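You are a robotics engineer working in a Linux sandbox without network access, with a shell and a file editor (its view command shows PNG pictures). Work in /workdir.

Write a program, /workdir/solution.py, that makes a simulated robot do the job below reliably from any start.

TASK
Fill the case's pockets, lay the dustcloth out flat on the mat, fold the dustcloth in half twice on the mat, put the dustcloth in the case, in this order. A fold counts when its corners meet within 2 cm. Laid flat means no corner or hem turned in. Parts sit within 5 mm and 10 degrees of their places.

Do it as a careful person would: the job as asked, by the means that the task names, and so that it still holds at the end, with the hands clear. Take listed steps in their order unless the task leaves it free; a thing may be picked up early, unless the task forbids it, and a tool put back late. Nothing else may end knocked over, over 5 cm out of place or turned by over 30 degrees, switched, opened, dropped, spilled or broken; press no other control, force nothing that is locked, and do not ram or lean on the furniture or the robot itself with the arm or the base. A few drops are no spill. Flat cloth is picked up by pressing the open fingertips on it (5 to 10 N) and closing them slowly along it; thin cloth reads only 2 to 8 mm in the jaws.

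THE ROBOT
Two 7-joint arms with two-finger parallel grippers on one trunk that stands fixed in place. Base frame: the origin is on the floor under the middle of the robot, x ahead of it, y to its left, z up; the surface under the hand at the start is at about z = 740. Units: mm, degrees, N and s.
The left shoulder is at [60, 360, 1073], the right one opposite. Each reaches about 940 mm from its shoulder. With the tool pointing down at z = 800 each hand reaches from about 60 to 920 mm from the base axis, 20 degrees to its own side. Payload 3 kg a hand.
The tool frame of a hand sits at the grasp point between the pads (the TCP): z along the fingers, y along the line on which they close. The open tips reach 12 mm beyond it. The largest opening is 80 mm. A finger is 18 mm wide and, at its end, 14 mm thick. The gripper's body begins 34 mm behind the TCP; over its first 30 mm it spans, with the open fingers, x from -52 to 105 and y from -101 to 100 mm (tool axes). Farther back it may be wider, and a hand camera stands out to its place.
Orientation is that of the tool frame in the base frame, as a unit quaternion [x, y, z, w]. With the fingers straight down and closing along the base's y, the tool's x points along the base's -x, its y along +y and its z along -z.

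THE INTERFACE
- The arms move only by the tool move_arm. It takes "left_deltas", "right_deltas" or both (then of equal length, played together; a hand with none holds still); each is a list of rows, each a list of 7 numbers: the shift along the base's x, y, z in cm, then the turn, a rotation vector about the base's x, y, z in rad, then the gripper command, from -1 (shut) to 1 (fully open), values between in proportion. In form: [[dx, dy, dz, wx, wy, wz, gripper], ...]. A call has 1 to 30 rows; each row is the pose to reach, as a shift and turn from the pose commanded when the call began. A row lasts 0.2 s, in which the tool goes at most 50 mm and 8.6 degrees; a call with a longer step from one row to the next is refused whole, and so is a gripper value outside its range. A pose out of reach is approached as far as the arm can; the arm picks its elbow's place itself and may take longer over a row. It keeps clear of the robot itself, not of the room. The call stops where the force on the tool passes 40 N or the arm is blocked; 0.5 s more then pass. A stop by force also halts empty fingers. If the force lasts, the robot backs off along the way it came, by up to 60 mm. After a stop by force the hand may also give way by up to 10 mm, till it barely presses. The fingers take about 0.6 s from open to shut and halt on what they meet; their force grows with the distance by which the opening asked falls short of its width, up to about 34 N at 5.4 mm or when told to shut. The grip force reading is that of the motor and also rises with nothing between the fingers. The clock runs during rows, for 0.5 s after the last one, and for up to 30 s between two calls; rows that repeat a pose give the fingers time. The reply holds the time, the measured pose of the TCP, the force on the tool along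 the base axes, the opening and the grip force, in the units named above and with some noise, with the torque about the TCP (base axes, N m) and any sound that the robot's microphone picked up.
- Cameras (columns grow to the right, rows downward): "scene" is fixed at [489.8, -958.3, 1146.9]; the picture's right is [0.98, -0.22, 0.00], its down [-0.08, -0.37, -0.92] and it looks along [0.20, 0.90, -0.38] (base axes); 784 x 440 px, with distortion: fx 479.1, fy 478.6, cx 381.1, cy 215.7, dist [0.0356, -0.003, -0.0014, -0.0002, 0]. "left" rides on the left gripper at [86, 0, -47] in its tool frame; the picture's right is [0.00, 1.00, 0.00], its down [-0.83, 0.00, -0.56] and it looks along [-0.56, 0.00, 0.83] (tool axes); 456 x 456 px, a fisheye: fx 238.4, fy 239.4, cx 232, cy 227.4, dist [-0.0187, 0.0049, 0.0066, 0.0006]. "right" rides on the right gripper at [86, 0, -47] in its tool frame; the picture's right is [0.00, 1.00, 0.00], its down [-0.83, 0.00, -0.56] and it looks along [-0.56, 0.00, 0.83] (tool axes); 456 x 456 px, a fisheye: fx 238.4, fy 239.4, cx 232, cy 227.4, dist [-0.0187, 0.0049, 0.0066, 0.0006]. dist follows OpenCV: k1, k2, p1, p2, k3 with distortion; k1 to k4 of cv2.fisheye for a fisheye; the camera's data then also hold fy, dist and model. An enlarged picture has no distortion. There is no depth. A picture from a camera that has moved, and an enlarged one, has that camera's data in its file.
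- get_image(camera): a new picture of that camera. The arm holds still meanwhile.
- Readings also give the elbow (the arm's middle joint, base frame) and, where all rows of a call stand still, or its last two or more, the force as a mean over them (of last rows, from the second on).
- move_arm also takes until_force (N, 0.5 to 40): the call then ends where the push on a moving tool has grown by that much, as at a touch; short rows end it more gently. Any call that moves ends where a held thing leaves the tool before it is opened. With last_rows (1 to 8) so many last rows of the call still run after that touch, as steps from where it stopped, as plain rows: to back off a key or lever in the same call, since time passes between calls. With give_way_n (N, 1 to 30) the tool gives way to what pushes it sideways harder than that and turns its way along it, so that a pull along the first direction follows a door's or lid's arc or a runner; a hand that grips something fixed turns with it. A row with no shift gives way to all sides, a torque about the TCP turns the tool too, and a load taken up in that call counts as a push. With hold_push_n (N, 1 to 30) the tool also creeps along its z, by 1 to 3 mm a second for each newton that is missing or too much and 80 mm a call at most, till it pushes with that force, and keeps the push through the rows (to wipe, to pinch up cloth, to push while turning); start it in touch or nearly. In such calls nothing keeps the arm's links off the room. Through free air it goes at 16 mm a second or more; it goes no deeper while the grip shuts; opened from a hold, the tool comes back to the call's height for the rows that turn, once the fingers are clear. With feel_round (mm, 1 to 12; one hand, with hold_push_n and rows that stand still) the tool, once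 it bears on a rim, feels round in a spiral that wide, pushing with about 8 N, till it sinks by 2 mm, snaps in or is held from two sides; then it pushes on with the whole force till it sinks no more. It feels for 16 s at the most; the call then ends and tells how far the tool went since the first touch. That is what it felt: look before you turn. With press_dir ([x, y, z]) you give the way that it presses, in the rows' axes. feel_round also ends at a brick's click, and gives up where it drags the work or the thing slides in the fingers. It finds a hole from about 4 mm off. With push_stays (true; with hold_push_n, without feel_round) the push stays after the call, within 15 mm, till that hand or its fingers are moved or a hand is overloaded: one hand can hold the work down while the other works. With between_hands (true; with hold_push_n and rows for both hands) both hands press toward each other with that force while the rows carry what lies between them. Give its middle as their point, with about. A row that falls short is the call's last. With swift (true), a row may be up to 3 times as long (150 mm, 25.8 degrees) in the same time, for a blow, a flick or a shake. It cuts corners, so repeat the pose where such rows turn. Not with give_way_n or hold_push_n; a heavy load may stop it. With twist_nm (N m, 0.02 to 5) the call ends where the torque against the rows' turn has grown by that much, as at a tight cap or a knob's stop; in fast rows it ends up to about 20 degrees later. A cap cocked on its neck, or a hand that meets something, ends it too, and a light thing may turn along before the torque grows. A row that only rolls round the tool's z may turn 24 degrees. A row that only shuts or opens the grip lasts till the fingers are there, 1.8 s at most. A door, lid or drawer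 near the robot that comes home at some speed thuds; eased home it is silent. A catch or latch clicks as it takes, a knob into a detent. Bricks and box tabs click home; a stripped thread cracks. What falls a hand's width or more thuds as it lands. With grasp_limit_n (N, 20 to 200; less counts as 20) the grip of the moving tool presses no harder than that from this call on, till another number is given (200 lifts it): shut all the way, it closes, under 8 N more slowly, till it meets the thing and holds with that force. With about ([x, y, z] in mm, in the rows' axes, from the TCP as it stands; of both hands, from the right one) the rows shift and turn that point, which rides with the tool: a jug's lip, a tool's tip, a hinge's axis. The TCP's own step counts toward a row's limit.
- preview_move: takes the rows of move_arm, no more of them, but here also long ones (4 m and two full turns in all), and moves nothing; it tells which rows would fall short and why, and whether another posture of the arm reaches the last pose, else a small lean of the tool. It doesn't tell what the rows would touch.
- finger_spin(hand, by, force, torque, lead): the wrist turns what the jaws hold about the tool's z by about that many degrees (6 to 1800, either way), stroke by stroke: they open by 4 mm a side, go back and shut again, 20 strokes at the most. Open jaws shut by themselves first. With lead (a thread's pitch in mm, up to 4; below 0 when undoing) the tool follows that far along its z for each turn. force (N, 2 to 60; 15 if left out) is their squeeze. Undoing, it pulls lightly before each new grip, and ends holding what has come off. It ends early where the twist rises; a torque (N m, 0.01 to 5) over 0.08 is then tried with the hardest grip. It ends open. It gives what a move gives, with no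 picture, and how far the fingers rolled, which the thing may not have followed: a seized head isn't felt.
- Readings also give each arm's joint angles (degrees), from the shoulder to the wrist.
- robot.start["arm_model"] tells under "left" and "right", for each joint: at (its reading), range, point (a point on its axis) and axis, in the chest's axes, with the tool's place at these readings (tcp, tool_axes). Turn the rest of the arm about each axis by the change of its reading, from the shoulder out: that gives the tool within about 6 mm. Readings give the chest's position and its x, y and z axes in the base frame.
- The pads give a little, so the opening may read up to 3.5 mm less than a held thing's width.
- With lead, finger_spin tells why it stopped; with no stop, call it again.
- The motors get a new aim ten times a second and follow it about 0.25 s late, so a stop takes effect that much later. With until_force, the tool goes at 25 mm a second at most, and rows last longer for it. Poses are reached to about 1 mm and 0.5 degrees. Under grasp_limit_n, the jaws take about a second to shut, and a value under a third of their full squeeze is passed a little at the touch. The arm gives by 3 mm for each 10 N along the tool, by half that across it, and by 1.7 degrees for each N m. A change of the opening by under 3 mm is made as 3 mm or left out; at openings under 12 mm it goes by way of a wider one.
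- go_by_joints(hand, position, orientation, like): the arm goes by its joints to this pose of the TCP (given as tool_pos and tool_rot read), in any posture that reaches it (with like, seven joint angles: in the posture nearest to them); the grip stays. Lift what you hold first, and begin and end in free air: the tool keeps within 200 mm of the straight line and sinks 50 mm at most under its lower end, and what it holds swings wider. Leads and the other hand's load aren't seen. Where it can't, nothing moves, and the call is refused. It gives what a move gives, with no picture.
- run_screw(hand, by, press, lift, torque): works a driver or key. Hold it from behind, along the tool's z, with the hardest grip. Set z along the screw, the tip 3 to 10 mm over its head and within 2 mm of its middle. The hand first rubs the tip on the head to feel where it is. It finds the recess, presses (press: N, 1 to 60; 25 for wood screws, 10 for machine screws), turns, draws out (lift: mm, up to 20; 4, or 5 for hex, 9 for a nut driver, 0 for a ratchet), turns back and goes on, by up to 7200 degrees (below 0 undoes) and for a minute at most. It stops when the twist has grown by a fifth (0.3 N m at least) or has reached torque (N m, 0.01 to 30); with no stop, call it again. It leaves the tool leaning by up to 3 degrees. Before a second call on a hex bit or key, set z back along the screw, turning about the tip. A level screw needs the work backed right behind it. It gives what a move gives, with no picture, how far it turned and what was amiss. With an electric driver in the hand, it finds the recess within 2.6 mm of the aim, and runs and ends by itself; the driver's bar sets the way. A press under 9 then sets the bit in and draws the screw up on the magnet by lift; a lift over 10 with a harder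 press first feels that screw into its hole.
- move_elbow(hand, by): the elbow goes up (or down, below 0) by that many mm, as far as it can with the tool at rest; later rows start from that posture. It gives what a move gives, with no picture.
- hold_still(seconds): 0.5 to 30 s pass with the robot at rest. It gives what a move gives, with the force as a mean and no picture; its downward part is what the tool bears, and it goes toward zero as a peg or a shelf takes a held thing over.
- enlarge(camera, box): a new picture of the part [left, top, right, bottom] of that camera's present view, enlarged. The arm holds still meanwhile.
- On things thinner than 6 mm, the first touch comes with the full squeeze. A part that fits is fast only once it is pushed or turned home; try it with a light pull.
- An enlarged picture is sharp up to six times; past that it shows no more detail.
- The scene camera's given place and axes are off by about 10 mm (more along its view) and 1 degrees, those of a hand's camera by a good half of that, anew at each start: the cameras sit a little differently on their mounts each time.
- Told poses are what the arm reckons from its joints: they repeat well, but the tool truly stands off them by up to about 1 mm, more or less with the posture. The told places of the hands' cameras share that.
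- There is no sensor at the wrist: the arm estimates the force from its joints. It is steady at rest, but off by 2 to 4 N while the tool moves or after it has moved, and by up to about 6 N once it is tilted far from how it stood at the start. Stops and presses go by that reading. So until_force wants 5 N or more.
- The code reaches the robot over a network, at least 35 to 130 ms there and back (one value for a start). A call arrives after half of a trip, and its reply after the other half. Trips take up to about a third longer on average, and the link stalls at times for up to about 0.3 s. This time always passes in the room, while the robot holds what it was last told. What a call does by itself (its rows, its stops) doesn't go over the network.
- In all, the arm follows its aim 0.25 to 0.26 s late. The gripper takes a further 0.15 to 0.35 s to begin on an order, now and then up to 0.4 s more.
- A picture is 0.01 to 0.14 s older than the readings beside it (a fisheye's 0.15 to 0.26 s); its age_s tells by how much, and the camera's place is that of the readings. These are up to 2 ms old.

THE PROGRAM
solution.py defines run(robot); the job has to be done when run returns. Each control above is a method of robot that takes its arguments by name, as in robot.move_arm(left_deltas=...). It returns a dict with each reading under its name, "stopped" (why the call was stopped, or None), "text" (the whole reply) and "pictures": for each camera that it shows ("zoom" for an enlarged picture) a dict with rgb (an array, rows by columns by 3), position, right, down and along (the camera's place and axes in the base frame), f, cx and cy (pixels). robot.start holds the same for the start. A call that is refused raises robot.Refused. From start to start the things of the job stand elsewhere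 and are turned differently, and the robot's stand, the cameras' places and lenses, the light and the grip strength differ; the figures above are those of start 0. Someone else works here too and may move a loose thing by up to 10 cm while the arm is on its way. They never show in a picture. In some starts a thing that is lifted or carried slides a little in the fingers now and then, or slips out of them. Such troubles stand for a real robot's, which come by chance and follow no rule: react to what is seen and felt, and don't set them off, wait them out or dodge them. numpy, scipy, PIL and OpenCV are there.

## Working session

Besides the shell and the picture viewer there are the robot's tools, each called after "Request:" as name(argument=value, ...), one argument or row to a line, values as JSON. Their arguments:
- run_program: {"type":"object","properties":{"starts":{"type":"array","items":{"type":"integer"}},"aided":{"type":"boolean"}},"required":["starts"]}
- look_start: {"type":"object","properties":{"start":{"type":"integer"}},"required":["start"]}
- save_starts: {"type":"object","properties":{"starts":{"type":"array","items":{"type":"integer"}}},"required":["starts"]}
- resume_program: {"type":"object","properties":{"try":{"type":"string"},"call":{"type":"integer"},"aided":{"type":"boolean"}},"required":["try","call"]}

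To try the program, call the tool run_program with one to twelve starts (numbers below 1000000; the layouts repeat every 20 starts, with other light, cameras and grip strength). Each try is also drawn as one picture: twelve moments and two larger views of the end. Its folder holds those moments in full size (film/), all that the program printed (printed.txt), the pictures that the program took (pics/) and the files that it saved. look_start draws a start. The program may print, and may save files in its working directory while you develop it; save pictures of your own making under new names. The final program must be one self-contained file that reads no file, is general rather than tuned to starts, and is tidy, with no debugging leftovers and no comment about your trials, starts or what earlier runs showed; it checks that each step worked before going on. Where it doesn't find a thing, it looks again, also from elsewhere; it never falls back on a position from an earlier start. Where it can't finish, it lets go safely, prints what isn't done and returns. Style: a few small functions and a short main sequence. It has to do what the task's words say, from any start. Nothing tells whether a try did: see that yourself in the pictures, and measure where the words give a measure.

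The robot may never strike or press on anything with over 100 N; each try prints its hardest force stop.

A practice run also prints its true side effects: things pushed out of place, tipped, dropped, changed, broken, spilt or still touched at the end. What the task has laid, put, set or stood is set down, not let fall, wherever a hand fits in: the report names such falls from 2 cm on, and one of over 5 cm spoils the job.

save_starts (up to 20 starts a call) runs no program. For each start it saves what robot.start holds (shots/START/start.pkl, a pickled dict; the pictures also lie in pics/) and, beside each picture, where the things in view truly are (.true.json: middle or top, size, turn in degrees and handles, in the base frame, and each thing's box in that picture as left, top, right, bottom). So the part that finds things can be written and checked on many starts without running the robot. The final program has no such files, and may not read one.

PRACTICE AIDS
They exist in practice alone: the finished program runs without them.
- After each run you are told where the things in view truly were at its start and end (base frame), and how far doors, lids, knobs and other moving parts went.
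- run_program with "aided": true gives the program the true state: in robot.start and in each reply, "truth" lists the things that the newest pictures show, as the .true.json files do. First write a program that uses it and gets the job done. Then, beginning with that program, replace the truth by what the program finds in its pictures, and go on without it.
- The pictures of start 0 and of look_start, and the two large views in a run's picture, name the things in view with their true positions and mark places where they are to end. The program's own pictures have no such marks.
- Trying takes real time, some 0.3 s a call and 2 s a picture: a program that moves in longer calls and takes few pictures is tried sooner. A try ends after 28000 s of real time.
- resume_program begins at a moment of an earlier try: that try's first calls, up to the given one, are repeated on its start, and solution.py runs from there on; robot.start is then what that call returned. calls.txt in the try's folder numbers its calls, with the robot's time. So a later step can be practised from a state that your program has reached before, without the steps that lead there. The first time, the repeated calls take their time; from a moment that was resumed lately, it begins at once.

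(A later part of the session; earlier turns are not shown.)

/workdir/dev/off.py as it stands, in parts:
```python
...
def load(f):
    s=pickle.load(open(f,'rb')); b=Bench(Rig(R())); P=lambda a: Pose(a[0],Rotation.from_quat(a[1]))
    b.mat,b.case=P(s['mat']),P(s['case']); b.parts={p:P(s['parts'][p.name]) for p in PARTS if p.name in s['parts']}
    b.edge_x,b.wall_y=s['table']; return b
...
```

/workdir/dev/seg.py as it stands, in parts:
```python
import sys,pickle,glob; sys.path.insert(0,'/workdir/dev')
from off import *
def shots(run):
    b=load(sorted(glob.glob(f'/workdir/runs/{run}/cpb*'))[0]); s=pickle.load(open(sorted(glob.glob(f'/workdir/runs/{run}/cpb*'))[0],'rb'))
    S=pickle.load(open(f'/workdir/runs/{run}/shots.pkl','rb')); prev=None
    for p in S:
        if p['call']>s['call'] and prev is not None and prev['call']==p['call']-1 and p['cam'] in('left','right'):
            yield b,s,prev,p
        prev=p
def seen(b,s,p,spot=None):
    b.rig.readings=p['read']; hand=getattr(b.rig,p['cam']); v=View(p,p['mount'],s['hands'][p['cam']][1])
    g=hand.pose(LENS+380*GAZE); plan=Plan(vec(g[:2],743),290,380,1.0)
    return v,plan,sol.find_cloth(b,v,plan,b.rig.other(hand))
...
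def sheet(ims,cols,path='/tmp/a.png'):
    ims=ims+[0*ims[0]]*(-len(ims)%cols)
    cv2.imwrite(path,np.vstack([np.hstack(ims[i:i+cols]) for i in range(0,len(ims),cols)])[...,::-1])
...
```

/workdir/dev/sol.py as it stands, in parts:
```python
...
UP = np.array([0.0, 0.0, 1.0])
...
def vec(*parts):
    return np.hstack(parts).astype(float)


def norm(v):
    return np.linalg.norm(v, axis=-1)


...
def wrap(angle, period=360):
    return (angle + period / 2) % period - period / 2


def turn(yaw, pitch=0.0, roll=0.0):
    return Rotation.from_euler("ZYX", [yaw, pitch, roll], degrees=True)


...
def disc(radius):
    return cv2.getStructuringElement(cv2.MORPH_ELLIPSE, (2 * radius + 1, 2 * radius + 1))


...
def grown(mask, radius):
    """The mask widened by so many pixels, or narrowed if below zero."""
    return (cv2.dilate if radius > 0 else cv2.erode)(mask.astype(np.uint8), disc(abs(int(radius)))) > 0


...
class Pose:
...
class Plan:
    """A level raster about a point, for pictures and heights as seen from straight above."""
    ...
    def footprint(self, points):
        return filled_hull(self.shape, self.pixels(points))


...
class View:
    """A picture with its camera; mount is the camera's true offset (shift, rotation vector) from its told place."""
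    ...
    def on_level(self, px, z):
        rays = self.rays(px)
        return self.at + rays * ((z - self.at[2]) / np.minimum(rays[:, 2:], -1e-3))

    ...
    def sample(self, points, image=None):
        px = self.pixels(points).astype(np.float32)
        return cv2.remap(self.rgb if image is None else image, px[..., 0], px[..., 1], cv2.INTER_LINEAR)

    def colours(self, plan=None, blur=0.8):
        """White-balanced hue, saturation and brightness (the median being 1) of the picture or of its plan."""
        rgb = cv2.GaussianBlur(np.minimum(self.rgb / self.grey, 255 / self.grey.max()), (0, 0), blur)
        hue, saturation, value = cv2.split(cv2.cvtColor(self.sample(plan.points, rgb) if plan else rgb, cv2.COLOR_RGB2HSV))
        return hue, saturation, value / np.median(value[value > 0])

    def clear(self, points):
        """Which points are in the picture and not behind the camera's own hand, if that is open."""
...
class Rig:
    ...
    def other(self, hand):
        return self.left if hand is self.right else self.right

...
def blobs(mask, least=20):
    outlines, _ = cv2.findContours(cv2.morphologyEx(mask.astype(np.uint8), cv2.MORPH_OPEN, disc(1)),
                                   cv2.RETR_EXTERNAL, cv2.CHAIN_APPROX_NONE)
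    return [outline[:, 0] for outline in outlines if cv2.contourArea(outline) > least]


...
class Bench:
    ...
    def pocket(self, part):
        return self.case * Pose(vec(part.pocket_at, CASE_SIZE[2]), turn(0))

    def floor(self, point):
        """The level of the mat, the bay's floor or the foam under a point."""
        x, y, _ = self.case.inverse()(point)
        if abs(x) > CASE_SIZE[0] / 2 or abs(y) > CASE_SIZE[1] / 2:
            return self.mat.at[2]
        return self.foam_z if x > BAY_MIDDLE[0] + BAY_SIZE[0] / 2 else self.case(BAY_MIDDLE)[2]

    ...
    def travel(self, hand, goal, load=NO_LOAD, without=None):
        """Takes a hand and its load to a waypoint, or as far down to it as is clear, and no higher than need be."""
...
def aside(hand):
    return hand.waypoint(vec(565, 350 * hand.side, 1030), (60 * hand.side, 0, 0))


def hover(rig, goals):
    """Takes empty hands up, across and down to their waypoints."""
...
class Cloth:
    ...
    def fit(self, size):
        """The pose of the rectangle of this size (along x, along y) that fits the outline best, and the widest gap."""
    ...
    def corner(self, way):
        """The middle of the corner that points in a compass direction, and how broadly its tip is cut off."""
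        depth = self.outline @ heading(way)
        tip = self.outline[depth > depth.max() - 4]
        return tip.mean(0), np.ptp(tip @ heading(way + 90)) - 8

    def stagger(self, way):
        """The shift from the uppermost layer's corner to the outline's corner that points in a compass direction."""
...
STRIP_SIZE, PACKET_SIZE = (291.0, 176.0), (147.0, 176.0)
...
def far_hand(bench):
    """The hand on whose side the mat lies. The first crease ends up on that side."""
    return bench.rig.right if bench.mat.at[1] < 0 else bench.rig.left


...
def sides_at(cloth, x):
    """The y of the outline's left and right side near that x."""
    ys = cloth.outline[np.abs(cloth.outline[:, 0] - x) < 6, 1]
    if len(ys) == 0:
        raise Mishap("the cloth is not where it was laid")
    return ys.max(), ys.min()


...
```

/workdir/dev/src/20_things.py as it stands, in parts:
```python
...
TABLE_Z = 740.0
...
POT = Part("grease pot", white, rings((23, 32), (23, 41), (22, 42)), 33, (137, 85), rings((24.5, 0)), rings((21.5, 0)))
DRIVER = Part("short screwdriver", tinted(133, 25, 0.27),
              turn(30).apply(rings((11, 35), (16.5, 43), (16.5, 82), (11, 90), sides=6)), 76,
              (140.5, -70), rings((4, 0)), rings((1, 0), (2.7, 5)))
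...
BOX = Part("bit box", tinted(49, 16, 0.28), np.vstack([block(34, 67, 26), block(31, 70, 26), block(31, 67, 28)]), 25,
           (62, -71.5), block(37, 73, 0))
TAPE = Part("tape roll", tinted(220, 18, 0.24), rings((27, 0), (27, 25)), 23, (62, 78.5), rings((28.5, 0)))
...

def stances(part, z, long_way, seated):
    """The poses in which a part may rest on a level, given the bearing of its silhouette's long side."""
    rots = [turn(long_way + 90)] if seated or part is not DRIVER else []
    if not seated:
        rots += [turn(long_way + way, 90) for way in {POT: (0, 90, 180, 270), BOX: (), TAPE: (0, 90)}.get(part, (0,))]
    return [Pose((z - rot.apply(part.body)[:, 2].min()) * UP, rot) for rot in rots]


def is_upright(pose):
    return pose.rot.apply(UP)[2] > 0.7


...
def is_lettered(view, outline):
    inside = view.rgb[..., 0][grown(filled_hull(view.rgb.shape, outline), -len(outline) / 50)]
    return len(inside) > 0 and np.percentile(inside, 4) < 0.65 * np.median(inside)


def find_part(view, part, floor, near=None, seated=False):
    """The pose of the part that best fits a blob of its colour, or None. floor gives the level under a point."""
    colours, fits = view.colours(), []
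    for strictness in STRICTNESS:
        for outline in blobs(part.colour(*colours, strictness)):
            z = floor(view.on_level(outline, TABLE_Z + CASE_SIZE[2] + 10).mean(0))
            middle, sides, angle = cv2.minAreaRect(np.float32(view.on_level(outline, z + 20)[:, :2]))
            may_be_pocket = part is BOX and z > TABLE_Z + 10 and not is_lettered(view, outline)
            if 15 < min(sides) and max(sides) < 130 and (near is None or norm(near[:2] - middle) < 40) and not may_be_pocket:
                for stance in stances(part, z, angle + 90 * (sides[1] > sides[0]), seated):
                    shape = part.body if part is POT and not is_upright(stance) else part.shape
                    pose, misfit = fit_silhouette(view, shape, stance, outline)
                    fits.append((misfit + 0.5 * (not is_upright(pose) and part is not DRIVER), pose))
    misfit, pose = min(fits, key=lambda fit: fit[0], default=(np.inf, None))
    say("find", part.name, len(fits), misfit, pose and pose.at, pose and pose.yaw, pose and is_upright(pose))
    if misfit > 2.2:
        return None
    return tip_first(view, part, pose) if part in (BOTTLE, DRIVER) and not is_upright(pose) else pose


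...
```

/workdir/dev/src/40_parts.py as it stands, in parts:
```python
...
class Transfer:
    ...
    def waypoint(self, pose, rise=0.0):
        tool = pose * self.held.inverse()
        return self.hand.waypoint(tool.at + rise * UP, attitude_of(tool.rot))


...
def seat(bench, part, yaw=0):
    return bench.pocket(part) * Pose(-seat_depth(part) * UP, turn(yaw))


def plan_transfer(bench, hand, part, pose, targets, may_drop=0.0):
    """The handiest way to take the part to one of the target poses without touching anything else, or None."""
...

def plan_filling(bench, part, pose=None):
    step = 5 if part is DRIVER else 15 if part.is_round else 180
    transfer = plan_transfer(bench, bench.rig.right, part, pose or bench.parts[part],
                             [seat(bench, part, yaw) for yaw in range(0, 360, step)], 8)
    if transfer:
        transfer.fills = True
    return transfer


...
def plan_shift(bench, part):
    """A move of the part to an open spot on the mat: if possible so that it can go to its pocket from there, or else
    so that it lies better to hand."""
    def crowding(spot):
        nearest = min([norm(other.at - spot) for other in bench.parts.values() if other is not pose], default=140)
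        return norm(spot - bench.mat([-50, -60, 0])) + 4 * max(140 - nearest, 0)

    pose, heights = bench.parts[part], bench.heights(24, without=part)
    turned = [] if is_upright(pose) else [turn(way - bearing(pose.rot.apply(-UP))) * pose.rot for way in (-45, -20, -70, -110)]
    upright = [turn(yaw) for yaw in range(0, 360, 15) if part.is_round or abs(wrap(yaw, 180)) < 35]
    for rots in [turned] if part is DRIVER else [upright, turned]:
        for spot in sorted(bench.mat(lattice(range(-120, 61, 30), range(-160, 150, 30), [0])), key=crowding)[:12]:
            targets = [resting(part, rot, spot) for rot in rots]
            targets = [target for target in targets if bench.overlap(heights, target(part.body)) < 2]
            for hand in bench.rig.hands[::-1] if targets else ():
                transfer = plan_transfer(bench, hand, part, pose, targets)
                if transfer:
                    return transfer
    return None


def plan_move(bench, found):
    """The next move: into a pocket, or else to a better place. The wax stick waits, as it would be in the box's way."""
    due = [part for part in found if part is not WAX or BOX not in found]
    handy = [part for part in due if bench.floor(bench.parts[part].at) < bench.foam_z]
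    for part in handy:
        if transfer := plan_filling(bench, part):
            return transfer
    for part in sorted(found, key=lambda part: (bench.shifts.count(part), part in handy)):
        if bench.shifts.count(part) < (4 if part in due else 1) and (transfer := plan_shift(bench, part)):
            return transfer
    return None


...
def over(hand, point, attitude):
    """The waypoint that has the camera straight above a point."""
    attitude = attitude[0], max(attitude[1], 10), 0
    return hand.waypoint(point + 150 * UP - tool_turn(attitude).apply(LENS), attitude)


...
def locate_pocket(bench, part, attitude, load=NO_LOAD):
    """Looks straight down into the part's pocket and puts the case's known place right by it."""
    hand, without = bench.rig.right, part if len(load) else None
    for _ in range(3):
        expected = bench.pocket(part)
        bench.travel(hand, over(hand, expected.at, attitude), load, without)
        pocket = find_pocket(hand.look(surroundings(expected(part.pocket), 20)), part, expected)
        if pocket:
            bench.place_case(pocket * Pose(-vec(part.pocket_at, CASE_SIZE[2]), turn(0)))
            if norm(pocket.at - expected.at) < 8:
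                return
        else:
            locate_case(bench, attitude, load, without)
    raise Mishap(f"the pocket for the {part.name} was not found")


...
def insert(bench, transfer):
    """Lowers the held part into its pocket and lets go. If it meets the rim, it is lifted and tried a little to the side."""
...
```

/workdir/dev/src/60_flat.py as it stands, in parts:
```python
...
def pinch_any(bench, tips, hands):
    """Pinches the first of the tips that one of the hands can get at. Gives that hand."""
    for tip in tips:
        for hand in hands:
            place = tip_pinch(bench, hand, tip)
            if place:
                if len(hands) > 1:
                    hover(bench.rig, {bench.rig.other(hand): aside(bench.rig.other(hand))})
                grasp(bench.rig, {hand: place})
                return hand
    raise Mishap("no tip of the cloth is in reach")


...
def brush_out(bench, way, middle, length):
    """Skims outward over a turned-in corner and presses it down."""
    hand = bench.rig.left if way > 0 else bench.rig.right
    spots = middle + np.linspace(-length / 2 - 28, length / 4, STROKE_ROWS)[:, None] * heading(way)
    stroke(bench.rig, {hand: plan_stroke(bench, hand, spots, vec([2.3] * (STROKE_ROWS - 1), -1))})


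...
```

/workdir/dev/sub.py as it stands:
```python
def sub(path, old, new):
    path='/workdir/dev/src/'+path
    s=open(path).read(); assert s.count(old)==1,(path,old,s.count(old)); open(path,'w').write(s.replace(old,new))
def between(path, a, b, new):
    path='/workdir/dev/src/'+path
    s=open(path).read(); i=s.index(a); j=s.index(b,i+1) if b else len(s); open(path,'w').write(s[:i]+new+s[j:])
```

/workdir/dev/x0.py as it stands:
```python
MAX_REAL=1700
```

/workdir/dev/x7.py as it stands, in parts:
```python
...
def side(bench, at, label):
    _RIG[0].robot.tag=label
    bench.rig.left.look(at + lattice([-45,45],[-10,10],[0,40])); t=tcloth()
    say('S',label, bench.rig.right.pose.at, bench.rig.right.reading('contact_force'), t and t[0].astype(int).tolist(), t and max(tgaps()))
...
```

View /tmp/b.png

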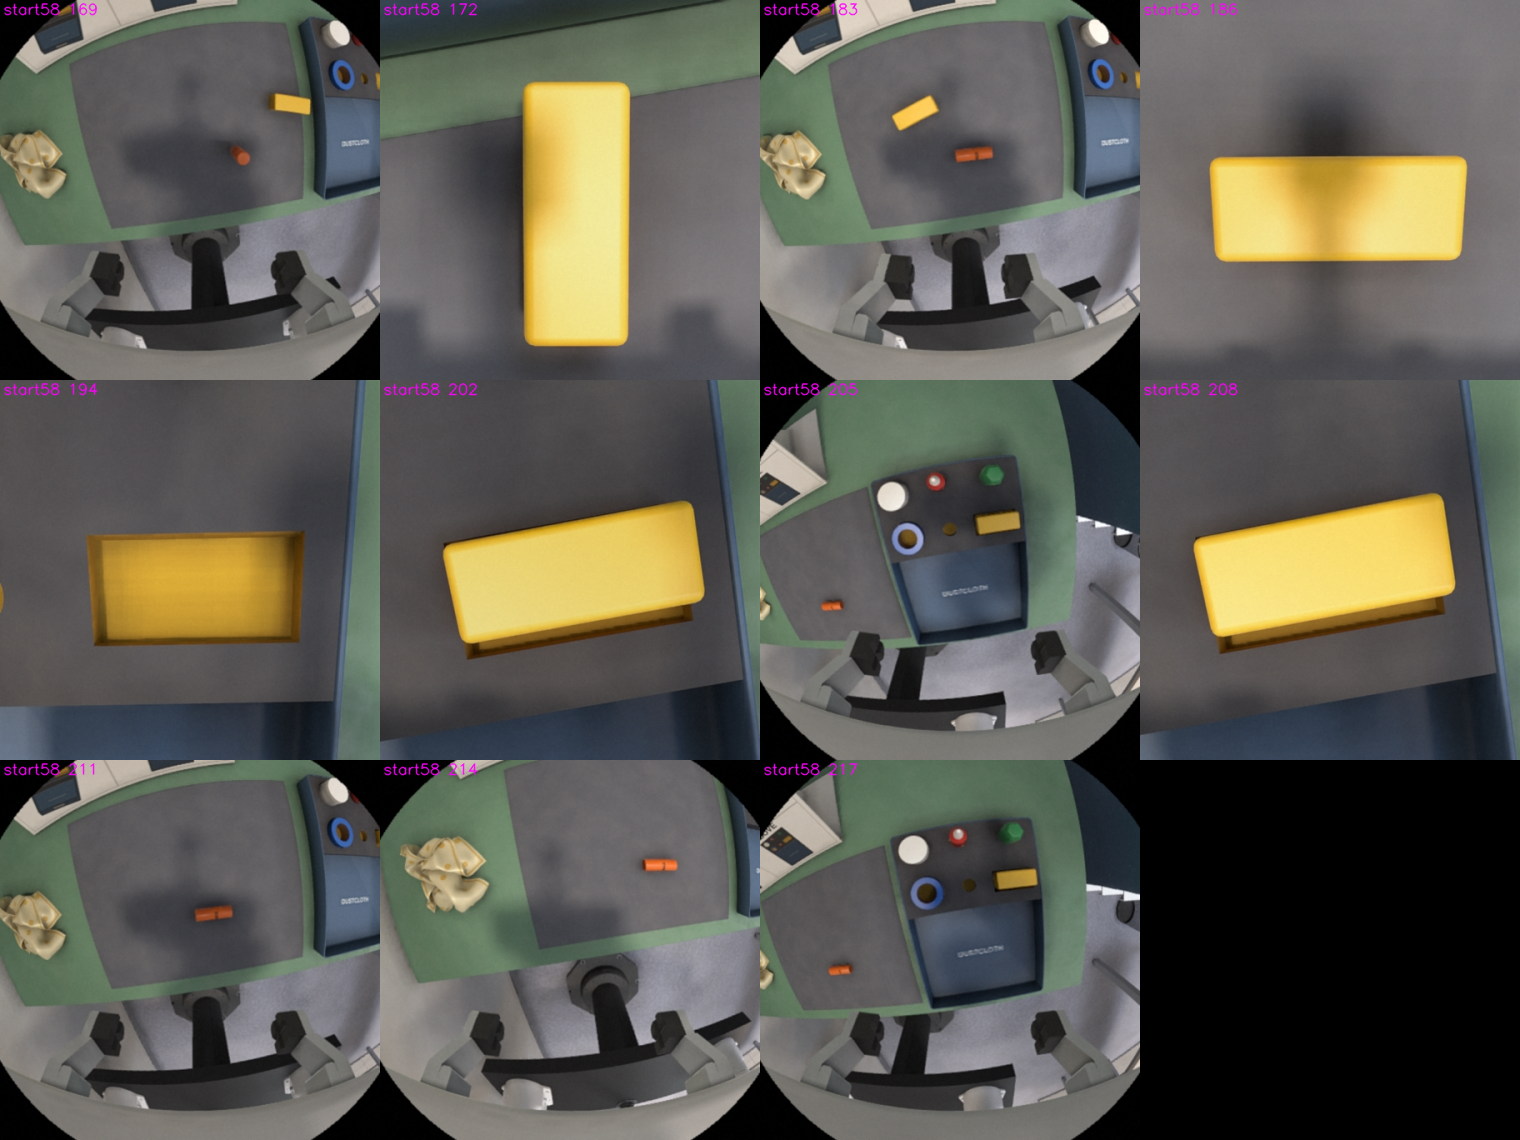

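View /tmp/a.png

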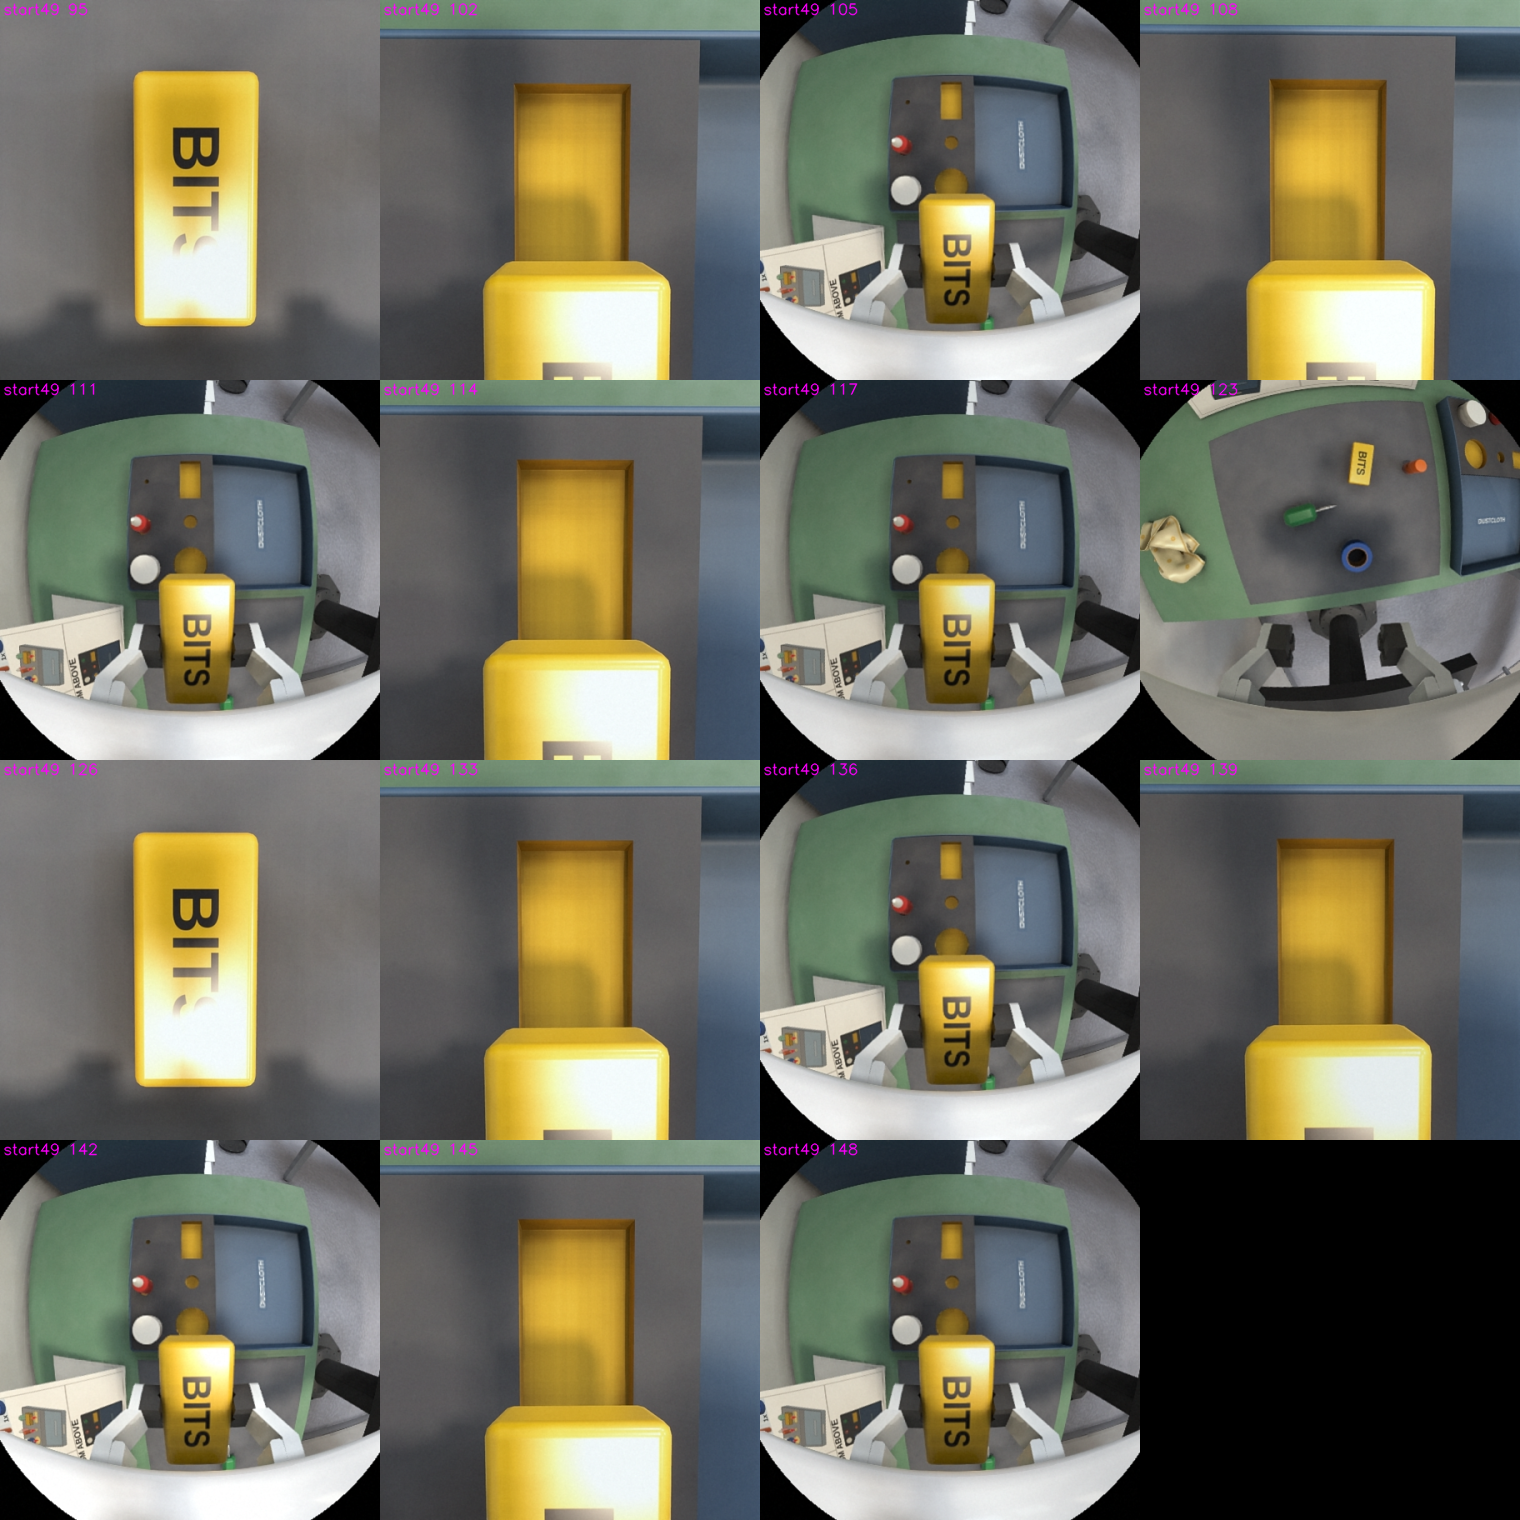

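```bash
cd /workdir && cat > /tmp/e.py <<'EOF'
import sys; sys.path.insert(0,'/workdir/dev')
from sub import *
between('20_things.py','def stances(','def is_upright','''def stances(part, z, long_way, seated, lettered):
    """The poses in which a part may rest on a level, given the bearing of its silhouette's long side. A box that does not
    show its lettering is taken to lie with its top toward the robot, so that it is always rolled on the same way."""
    rots = [turn(long_way + 90)] if seated or part is not DRIVER else []
    if part is BOX and not lettered:
        rots = [turn(wrap(long_way + 90, 180), -90)]
    elif not seated:
        rots += [turn(long_way + way, 90) for way in {POT: (0, 90, 180, 270), BOX: (), TAPE: (0, 90)}.get(part, (0,))]
    return [Pose((z - rot.apply(part.body)[:, 2].min()) * UP, rot) for rot in rots]


''')
sub('20_things.py','''            may_be_pocket = part is BOX and z > TABLE_Z + 10 and not is_lettered(view, outline)
''','''            lettered = part is BOX and is_lettered(view, outline)
            may_be_pocket = part is BOX and z > TABLE_Z + 10 and not lettered
''')
sub('20_things.py','''(sides[1] > sides[0]), seated):''','''(sides[1] > sides[0]), seated, lettered):''')
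sub('40_parts.py','''def plan_filling(bench, part, pose=None):
    step = 5 if part is DRIVER else 15 if part.is_round else 180
    transfer = plan_transfer(bench, bench.rig.right, part, pose or bench.parts[part],
                             [seat(bench, part, yaw) for yaw in range(0, 360, step)], 8)
''','''def plan_filling(bench, part):
    pose, step = bench.parts[part], 5 if part is DRIVER else 15 if part.is_round else 180
    if part is BOX and not is_upright(pose):
        return None
    transfer = plan_transfer(bench, bench.rig.right, part, pose, [seat(bench, part, yaw) for yaw in range(0, 360, step)], 8)
''')
sub('40_parts.py','''    so that it lies better to hand."""''','''    so that it lies better to hand. A lying box is rolled past its tipping point and settles on its next face."""''')
sub('40_parts.py','''    for rots in [turned] if part is DRIVER else [upright, turned]:''','''    if part is BOX and turned:
        upright = [turn(yaw, -22) for yaw in range(-45, 31, 15)]
    for rots in [turned] if part is DRIVER else [upright, turned]:''')
sub('40_parts.py','''(4 if part in due else 1)''','''(6 if part in due else 1)''')
sub('40_parts.py','''    for _ in range(3):
        expected = bench.pocket(part)
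        bench.travel(hand, over(hand, expected.at, attitude), load, without)''','''    for less_lean in 0, 10, 20:
        expected = bench.pocket(part)
        bench.travel(hand, over(hand, expected.at, attitude - vec(0, less_lean, 0)), load, without)''')
sub('60_flat.py','''    spots = middle + np.linspace(-length / 2 - 28''','''    hover(bench.rig, {bench.rig.other(hand): aside(bench.rig.other(hand))})
    spots = middle + np.linspace(-length / 2 - 28''')
EOF
python3 /tmp/e.py; grep -n "plan_filling" dev/src/*.py; python3 dev/build.py dev/x0.py; grep "corner " runs/147_start48/log.txt | sed -n 9,24p | cut -c1-80; cat dev/off.py
cd dev; cat > boxchk.py <<'EOF'
from seg import *
import collections
res=collections.Counter()
for run in sys.argv[1:]:
    cp=sorted(glob.glob(f'/workdir/runs/{run}/cpa*'))[0]; b=load(cp); s=pickle.load(open(cp,'rb'))
    S=pickle.load(open(f'/workdir/runs/{run}/shots.pkl','rb'))
    for p in S:
        if p['call']<=s['call'] or p['call']>235 or p['cam']!='right': continue
        t=[t for t in p['truth'] or [] if t['name']=='bit box']
        if not t or t[0]['centre'][2]>762: continue
        v=View(p,p['mount'],s['hands'][p['cam']][1])
        pose=find_part(v,BOX,b.floor)
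        if not pose or not v.clear(pose(BOX.body)).all(): continue
        ok=is_upright(pose)==(t[0]['tilt']<20); res[p.get('model'),t[0]['tilt']<20,ok]+=1
        if not ok or t[0]['tilt']>20:
            print(run,p['call'],p.get('model'),t[0]['tilt'],is_upright(pose),(pose(BOX.shape.mean(0))-t[0]['centre']).round())
            if t[0]['tilt']>20 and ok:
                b.parts={BOX:pose}; tr=plan_shift(b,BOX); print('   ',tr and (tr.hand.name,tr.waypoint(pose).round(),tr.waypoint(tr.target).round(),tr.width))
print(res)
EOF
(timeout 280 python3 boxchk.py $(cd ../runs; ls -d 147_*) > /tmp/o1 2>&1 &  timeout 280 python3 boxchk.py $(cd ../runs; ls -d 146_*) > /tmp/o2 2>&1; wait); cut -c1-200 /tmp/o1 /tmp/o2 | head -60
```

```text
dev/src/40_parts.py:72:def plan_filling(bench, part):
dev/src/40_parts.py:115:        if transfer := plan_filling(bench, part):
dev/src/40_parts.py:204:            anew = transfer.fills and plan_filling(bench, part) or plan_shift(bench, part)
[263 t468.5] corner 1.3 -5.3
[263 t468.5] corner 20.9 10.2
[263 t468.5] corner -0.5 -1.6
[263 t468.5] corner 6.9 0.4
[272 t489.3] corner 2.2 -5.7
[272 t489.3] corner 17.6 9.3
[272 t489.3] corner -0.5 -2.0
[272 t489.3] corner 5.2 -0.1
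[292 t545.6] corner 0.9 -5.4
[292 t545.6] corner 20.0 7.6
[292 t545.6] corner 3.1 1.2
[292 t545.6] corner 5.3 -1.8
[301 t563.2] corner 0.2 -5.6
[301 t563.2] corner 21.7 7.5
[301 t563.2] corner 5.0 1.5
[301 t563.2] corner 5.0 -2.3
import sys,pickle,glob; sys.path.insert(0,'/workdir/dev')
import sol; from sol import *
np.set_printoptions(suppress=True,precision=1,linewidth=200)
class R:
    Refused=Exception
    start={'chest position':[0,0,1073]}
def load(f):
    s=pickle.load(open(f,'rb')); b=Bench(Rig(R())); P=lambda a: Pose(a[0],Rotation.from_quat(a[1]))
    b.mat,b.case=P(s['mat']),P(s['case']); b.parts={p:P(s['parts'][p.name]) for p in PARTS if p.name in s['parts']}
    b.edge_x,b.wall_y=s['table']; return b
if __name__=='__main__':
    sol.stroke=lambda rig,paths: print('   ',[p and vec(p[0][:2],p[-1][:3],p[0][3:5]).round().tolist() for p in paths.values()])
    for st in (39,31,22,24):
        b=load(sorted(glob.glob(f'runs/146_start{st}/cpflat*'))[0]); print(st,b.mat.at,b.edge_x)
        for dx,dy,yaw in ((0,0,0),(-10,-5,3),(8,5,-3)):
            pose=Pose(flat_place(b).at+[dx-10,dy,0],turn(yaw))
            goal=Pose(vec(b.edge_x-7+SHORT_SIDE/2,b.mat.at[1]+10*far_hand(b).side,0),turn(0))
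            slide_flat(b,pose,Pose(goal.at+0.1*(goal.at-pose.at),goal.rot))
147_start47 50 fisheye 0 False [0. 1. 3.]
147_start47 77 fisheye 0 False [-0.  1.  3.]
147_start51 93 None 0 False [-1.  0.  3.]
147_start52 47 fisheye 0 False [-1.  2.  3.]
147_start52 70 fisheye 0 False [-0.  2.  3.]
147_start52 91 fisheye 0 False [-0.  1.  3.]
147_start55 47 fisheye 0 False [0. 3. 3.]
147_start55 71 fisheye 0 False [0. 3. 3.]
147_start55 93 fisheye 0 False [0. 3. 3.]
147_start58 169 fisheye 90 True [-0. -5. -4.]
147_start58 172 None 90 False [-1.  1.  0.]
    None
147_start58 183 fisheye 90 False [ 0. -0.  0.]
    ('right', array([763.,  -2., 762.,  16.,  35.,   0.,  80.]), array([ 683., -120.,  773.,  -15.,  -33.,   -0.,   80.]), np.float64(70.00000000000001))
147_start58 186 None 90 False [ 0. -1.  0.]
    ('right', array([763.,  -3., 762.,  15.,  35.,  -0.,  80.]), array([ 683., -120.,  773.,  -15.,  -33.,   -0.,   80.]), np.float64(70.00000000000001))
Counter({('fisheye', True, np.True_): 46, (None, True, np.True_): 16, ('fisheye', True, np.False_): 8, (None, False, np.True_): 2, (None, True, np.False_): 1, ('fisheye', False, np.False_): 1, ('fishe
146_start31 93 None 0 False [0. 1. 3.]
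146_start32 47 fisheye 0 False [0. 2. 3.]
146_start32 69 fisheye 0 False [0. 2. 3.]
146_start32 90 fisheye 0 False [1. 3. 3.]
Counter({('fisheye', True, np.True_): 40, (None, True, np.True_): 12, ('fisheye', True, np.False_): 3, (None, True, np.False_): 1})
```

```bash
cd /workdir/dev && cat > foldchk.py <<'EOF'
from seg import *
for run in sys.argv[1:]:
    if not glob.glob(f'/workdir/runs/{run}/cpstrip*'): continue
    base=None; seenp=0
    for b,s,a,p in shots(run):
        t=[t for t in p['truth'] or [] if t['name']=='dustcloth']
        if not t: continue
        key=np.array(t[0]['own_corners']); lo=t[0]['lies_open']; side=far_hand(b).side
        if lo>0.95 and key[:,0].min()<535 and key[:,2].min()>725:
            v,plan,c=seen(b,s,p); pose,gap=c.fit((293,350))
            k=key[np.argsort(key[:,0])]; true=vec(k[:2,1].mean(),k[2:,1].mean())
            old=vec(pose([-134,0,0])[1],pose([136,0,0])[1])
            new=vec([np.mean(sides_at(c,x)) for x in (b.edge_x+18,pose.at[0]+120)])
            print(run,p['call'],'edge old',(old-true).round(1),'new',(new-true).round(1))
        if 0.47<lo<0.56 and key[:,0].min()<530 and key[:,0].max()>790 and np.ptp(key[:,1])<40:
            v,plan,c=seen(b,s,p); base=c.corner(-45*side)[0]; seenp=0
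            print(run,p['call'],'strip corner',base.round(),key[np.argsort(key[:,0])].astype(int).tolist())
        if base is not None and lo<0.3 and key[:,0].min()>770 and np.ptp(key[:,1])<40:
            v,plan,c=seen(b,s,p); pose,gap=c.fit(PACKET_SIZE); way=pose.yaw-45*side
            print(run,p['call'],'  packet c-base',(c.corner(way)[0]-base).round()[:2],'lag',c.stagger(way).round()[:2],key.astype(int).tolist())
EOF
timeout 250 python3 foldchk.py $(cd ../runs; ls -d 147_*) 2>&1 | cut -c1-190 | head -70
```

```text
147_start40 303 edge old [-0.1  0.2] new [-0.4 -0.4]
147_start40 325 strip corner [806.  58. 743.] [[510, 59, 735], [515, 62, 734], [803, 62, 743], [809, 59, 743]]
147_start40 343   packet c-base [-3.  4.] lag [11.  1.] [[806, 61, 743], [802, 62, 743], [807, 62, 744], [800, 66, 748]]
147_start40 349   packet c-base [2. 6.] lag [2. 1.] [[806, 61, 743], [802, 62, 743], [809, 63, 744], [809, 65, 747]]
147_start41 286 edge old [-0.1  2.3] new [0.7 1.7]
147_start41 306 strip corner [810.  59. 743.] [[510, 60, 733], [519, 61, 731], [802, 63, 744], [811, 60, 748]]
147_start41 324   packet c-base [4. 2.] lag [15. -0.] [[807, 61, 746], [801, 64, 745], [817, 62, 744], [803, 64, 754]]
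147_start41 330   packet c-base [17.  1.] lag [12. -0.] [[807, 61, 743], [804, 64, 743], [830, 60, 743], [819, 63, 752]]
147_start41 336   packet c-base [20.  1.] lag [7. 1.] [[807, 61, 743], [805, 64, 743], [833, 61, 743], [828, 61, 749]]
147_start46 337 edge old [-0.8  1.6] new [-0.   0.1]
147_start46 357 strip corner [805.  61. 743.] [[511, 61, 727], [516, 62, 731], [800, 63, 747], [807, 63, 745]]
147_start46 375   packet c-base [10.  1.] lag [17.  1.] [[816, 63, 751], [802, 65, 749], [804, 61, 743], [803, 60, 744]]
147_start46 382   packet c-base [13.  2.] lag [3. 1.] [[819, 65, 749], [817, 64, 750], [805, 61, 743], [803, 60, 744]]
147_start47 343 edge old [ 4.4 -1.1] new [ 2.7 -0.6]
147_start47 364 strip corner [803.  63. 743.] [[513, 59, 732], [515, 61, 732], [805, 61, 743], [805, 63, 747]]
147_start47 382   packet c-base [-0. -3.] lag [8. 1.] [[806, 58, 749], [800, 62, 748], [802, 61, 743], [805, 62, 746]]
147_start47 388   packet c-base [ 1. -2.] lag [4. 1.] [[806, 59, 748], [805, 61, 749], [802, 61, 743], [805, 62, 746]]
147_start49 464 edge old [-0.8  1.8] new [-0.8  1.2]
147_start49 484 strip corner [805.  60. 743.] [[507, 61, 735], [514, 60, 734], [802, 62, 746], [807, 61, 743]]
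147_start49 502   packet c-base [3. 3.] lag [15.  1.] [[806, 60, 743], [801, 61, 744], [808, 65, 745], [796, 64, 750]]
147_start49 508   packet c-base [5. 3.] lag [5. 2.] [[806, 60, 743], [802, 61, 743], [812, 65, 743], [808, 61, 746]]
147_start50 512 edge old [0.7 2. ] new [0.9 1.2]
147_start50 533 strip corner [803.  61. 743.] [[509, 59, 731], [519, 61, 728], [799, 63, 752], [808, 62, 743]]
147_start50 552   packet c-base [ 5. -2.] lag [14. -0.] [[804, 63, 743], [802, 62, 744], [811, 60, 744], [798, 63, 752]]
147_start50 558   packet c-base [ 4. -1.] lag [5. 3.] [[804, 63, 743], [802, 62, 744], [811, 60, 744], [805, 61, 753]]
147_start51 338 edge old [-0.2  3. ] new [ 2.3 -0.2]
147_start51 358 strip corner [802. -62. 743.] [[510, -57, 732], [512, -61, 733], [802, -61, 756], [803, -63, 743]]
147_start51 377   packet c-base [-3. -0.] lag [ 2. -3.] [[799, -60, 753], [801, -63, 753], [801, -61, 751], [801, -62, 743]]
147_start52 288 edge old [ 1.4 -1.9] new [-0.1 -1.6]
147_start52 307 strip corner [799. -62. 743.] [[509, -61, 727], [516, -62, 724], [797, -47, 756], [799, -61, 755]]
147_start52 326   packet c-base [6. 2.] lag [11. -1.] [[806, -58, 754], [797, -60, 758], [798, -58, 752], [797, -62, 753]]
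147_start52 332   packet c-base [5. 1.] lag [ 5. -1.] [[808, -60, 745], [805, -60, 751], [799, -61, 744], [798, -63, 745]]
147_start55 287 edge old [ 3.6 -3.3] new [ 0.4 -1.6]
147_start55 307 strip corner [812.  60. 743.] [[515, 44, 723], [523, 73, 736], [799, 63, 745], [814, 60, 747]]
147_start55 315 strip corner [812.  60. 743.] [[515, 44, 723], [523, 73, 736], [799, 63, 745], [814, 60, 747]]
147_start57 304 edge old [ 3.6 -3.9] new [ 0.4 -3. ]
147_start57 325 strip corner [806.  62. 743.] [[511, 60, 735], [514, 60, 728], [804, 61, 743], [806, 62, 749]]
147_start57 343   packet c-base [-4.  1.] lag [4. 2.] [[803, 63, 746], [802, 61, 743], [800, 64, 751], [803, 64, 747]]
```

```bash
cd /workdir/dev && cat > boxchk2.py <<'EOF'
from seg import *
ims=[]
for run,call in (('147_start51',93),('146_start31',93),('147_start47',50),('147_start52',47),('147_start55',47),('146_start32',47),('147_start58',169),('147_start58',172),('147_start58',183),('147_start58',186),('147_start51',90),('147_start55',96)):
    cp=sorted(glob.glob(f'/workdir/runs/{run}/cpa*'))[0]; b=load(cp); s=pickle.load(open(cp,'rb'))
    for p in pickle.load(open(f'/workdir/runs/{run}/shots.pkl','rb')):
        if p['call']==call:
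            v=View(p,p['mount'],s['hands'][p['cam']][1]); t=[t for t in p['truth'] if t['name']=='bit box'][0]
            im=v.sample(Plan(vec(t['centre'])+[0,0,14],50,50,1/3).points); cv2.putText(im,f"{run} {call}",(4,14),0,0.5,(255,0,255),1); ims.append(im)
sheet(ims,4)
EOF
python3 boxchk2.py
```

```text
(no output)
```

View /tmp/a.png

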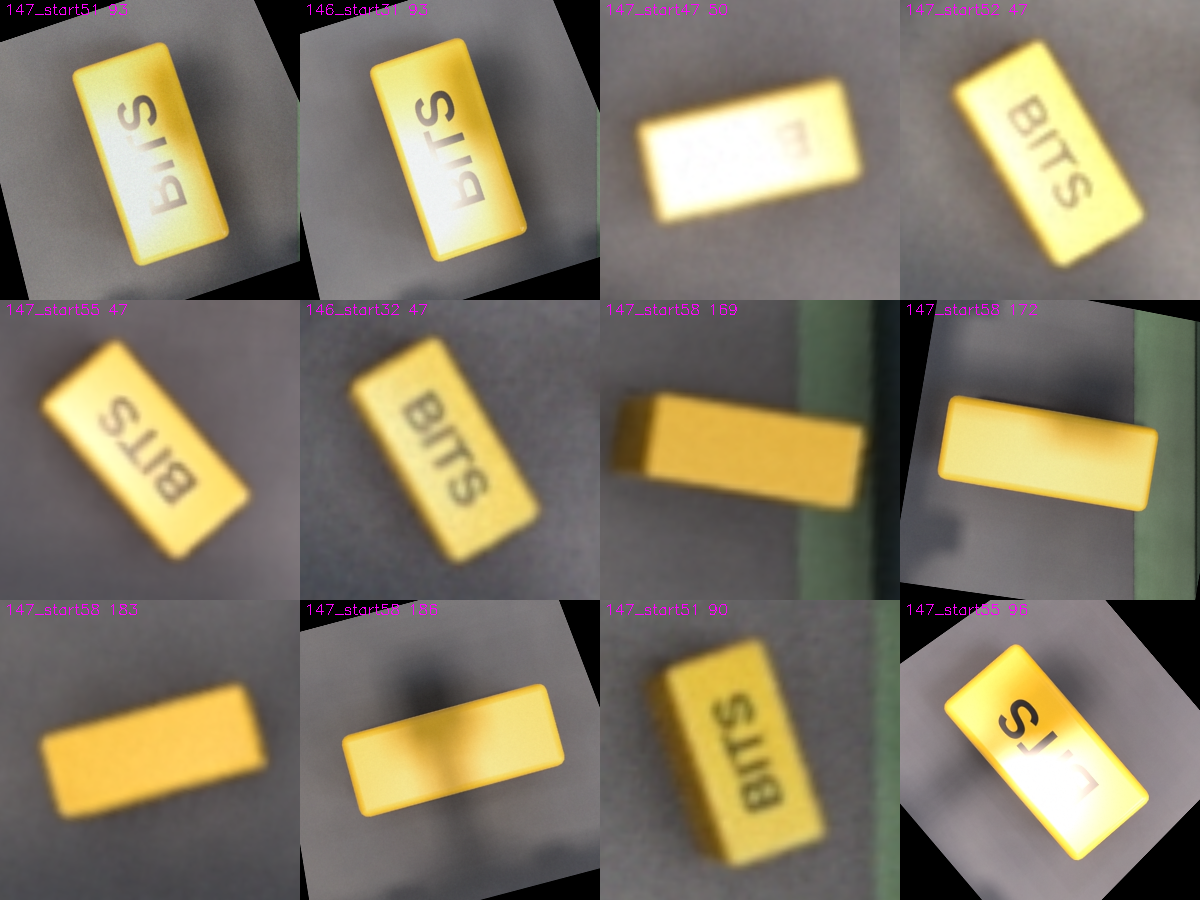

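```bash
cd /workdir/dev && cat > boxchk3.py <<'EOF'
from seg import *
import collections
def score(view,outline,z):
    rim=view.on_level(outline,z+28); plan=Plan(rim.mean(0),50,50,0.5)
    green=cv2.GaussianBlur(np.float32(view.sample(plan.points)[...,1]),(0,0),1.5)
    inside=grown(plan.footprint(rim),-10)
    if inside.sum()<50: return None
    strokes=cv2.morphologyEx(green,cv2.MORPH_BLACKHAT,disc(6))[inside]/np.median(green[inside])
    return np.percentile(strokes,98), (view.sample(plan.points)[inside].min(-1)>200).mean()
res=collections.defaultdict(list)
for run in sys.argv[1:]:
    cp=sorted(glob.glob(f'/workdir/runs/{run}/cpa*'))[0]; b=load(cp); s=pickle.load(open(cp,'rb'))
    for p in pickle.load(open(f'/workdir/runs/{run}/shots.pkl','rb')):
        if p['call']<=s['call'] or p['call']>260 or p['cam']!='right': continue
        t=[t for t in p['truth'] or [] if t['name']=='bit box']
        v=View(p,p['mount'],s['hands'][p['cam']][1])
        for o in blobs(BOX.colour(*v.colours(),1)):
            z=b.floor(v.on_level(o,796).mean(0)); m,sides,a=cv2.minAreaRect(np.float32(v.on_level(o,z+20)[:,:2]))
            if not(22<min(sides)<50 and 58<max(sides)<92) or not v.clear(vec(m,z)[None]).all(): continue
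            if t and norm(vec(t[0]['centre'][:2])-m)<15 and t[0]['centre'][2]<795: kind='up' if t[0]['tilt']<20 else 'side'
            elif norm(b.pocket(BOX).at[:2]-m)<15: kind='pocket'
            else: continue
            sc=score(v,o,z)
            if sc: res[kind,z>750,p.get('model')].append((round(float(sc[0]),3),round(float(sc[1]),2),run[2:]+':'+str(p['call'])))
for k,v in res.items():
    v.sort(); print(k,len(v),v[:5] if k[0]=='up' else v[-5:])
EOF
timeout 280 python3 boxchk3.py $(cd ../runs; ls -d 147_* 146_*) 2>&1 | cut -c1-260
```

```text
('up', np.False_, 'fisheye') 99 [(0.036, 0.79, '7_start47:50'), (0.038, 0.75, '7_start47:77'), (0.095, 0.05, '6_start24:50'), (0.096, 0.07, '6_start24:99'), (0.1, 0.03, '6_start24:74')]
('up', np.False_, None) 30 [(0.23, 0.49, '6_start34:96'), (0.254, 0.33, '7_start51:93'), (0.275, 0.35, '6_start23:102'), (0.287, 0.42, '6_start36:104'), (0.294, 0.36, '6_start31:93')]
('pocket', np.True_, None) 23 [(0.005, 0.0, '6_start36:112'), (0.005, 0.0, '7_start40:147'), (0.005, 0.0, '7_start51:100'), (0.006, 0.0, '7_start50:136'), (0.01, 0.0, '6_start20:100')]
('up', np.True_, None) 22 [(0.371, 0.44, '7_start52:109'), (0.413, 0.37, '6_start39:117'), (0.436, 0.33, '6_start24:117'), (0.445, 0.14, '7_start51:108'), (0.462, 0.19, '7_start47:128')]
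('pocket', np.True_, 'fisheye') 20 [(0.019, 0.0, '7_start40:118'), (0.019, 0.0, '7_start40:124'), (0.02, 0.0, '7_start50:72'), (0.022, 0.0, '7_start50:117'), (0.025, 0.0, '7_start40:130')]
('up', np.True_, 'fisheye') 9 [(0.274, 0.0, '7_start50:192'), (0.278, 0.0, '7_start50:168'), (0.28, 0.0, '7_start50:147'), (0.282, 0.0, '7_start50:238'), (0.287, 0.0, '7_start50:259')]
('side', np.False_, 'fisheye') 2 [(0.007, 0.0, '7_start58:183'), (0.01, 0.0, '7_start58:169')]
('side', np.False_, None) 2 [(0.002, 0.0, '7_start58:172'), (0.021, 0.0, '7_start58:186')]
('side', np.True_, None) 10 [(0.002, 0.0, '7_start58:242'), (0.002, 0.0, '7_start58:254'), (0.002, 0.0, '7_start58:260'), (0.003, 0.0, '7_start58:229'), (0.003, 0.0, '7_start58:232')]
('side', np.True_, 'fisheye') 6 [(0.01, 0.0, '7_start58:251'), (0.01, 0.0, '7_start58:257'), (0.011, 0.0, '7_start58:205'), (0.011, 0.0, '7_start58:217'), (0.013, 0.0, '7_start58:223')]
```

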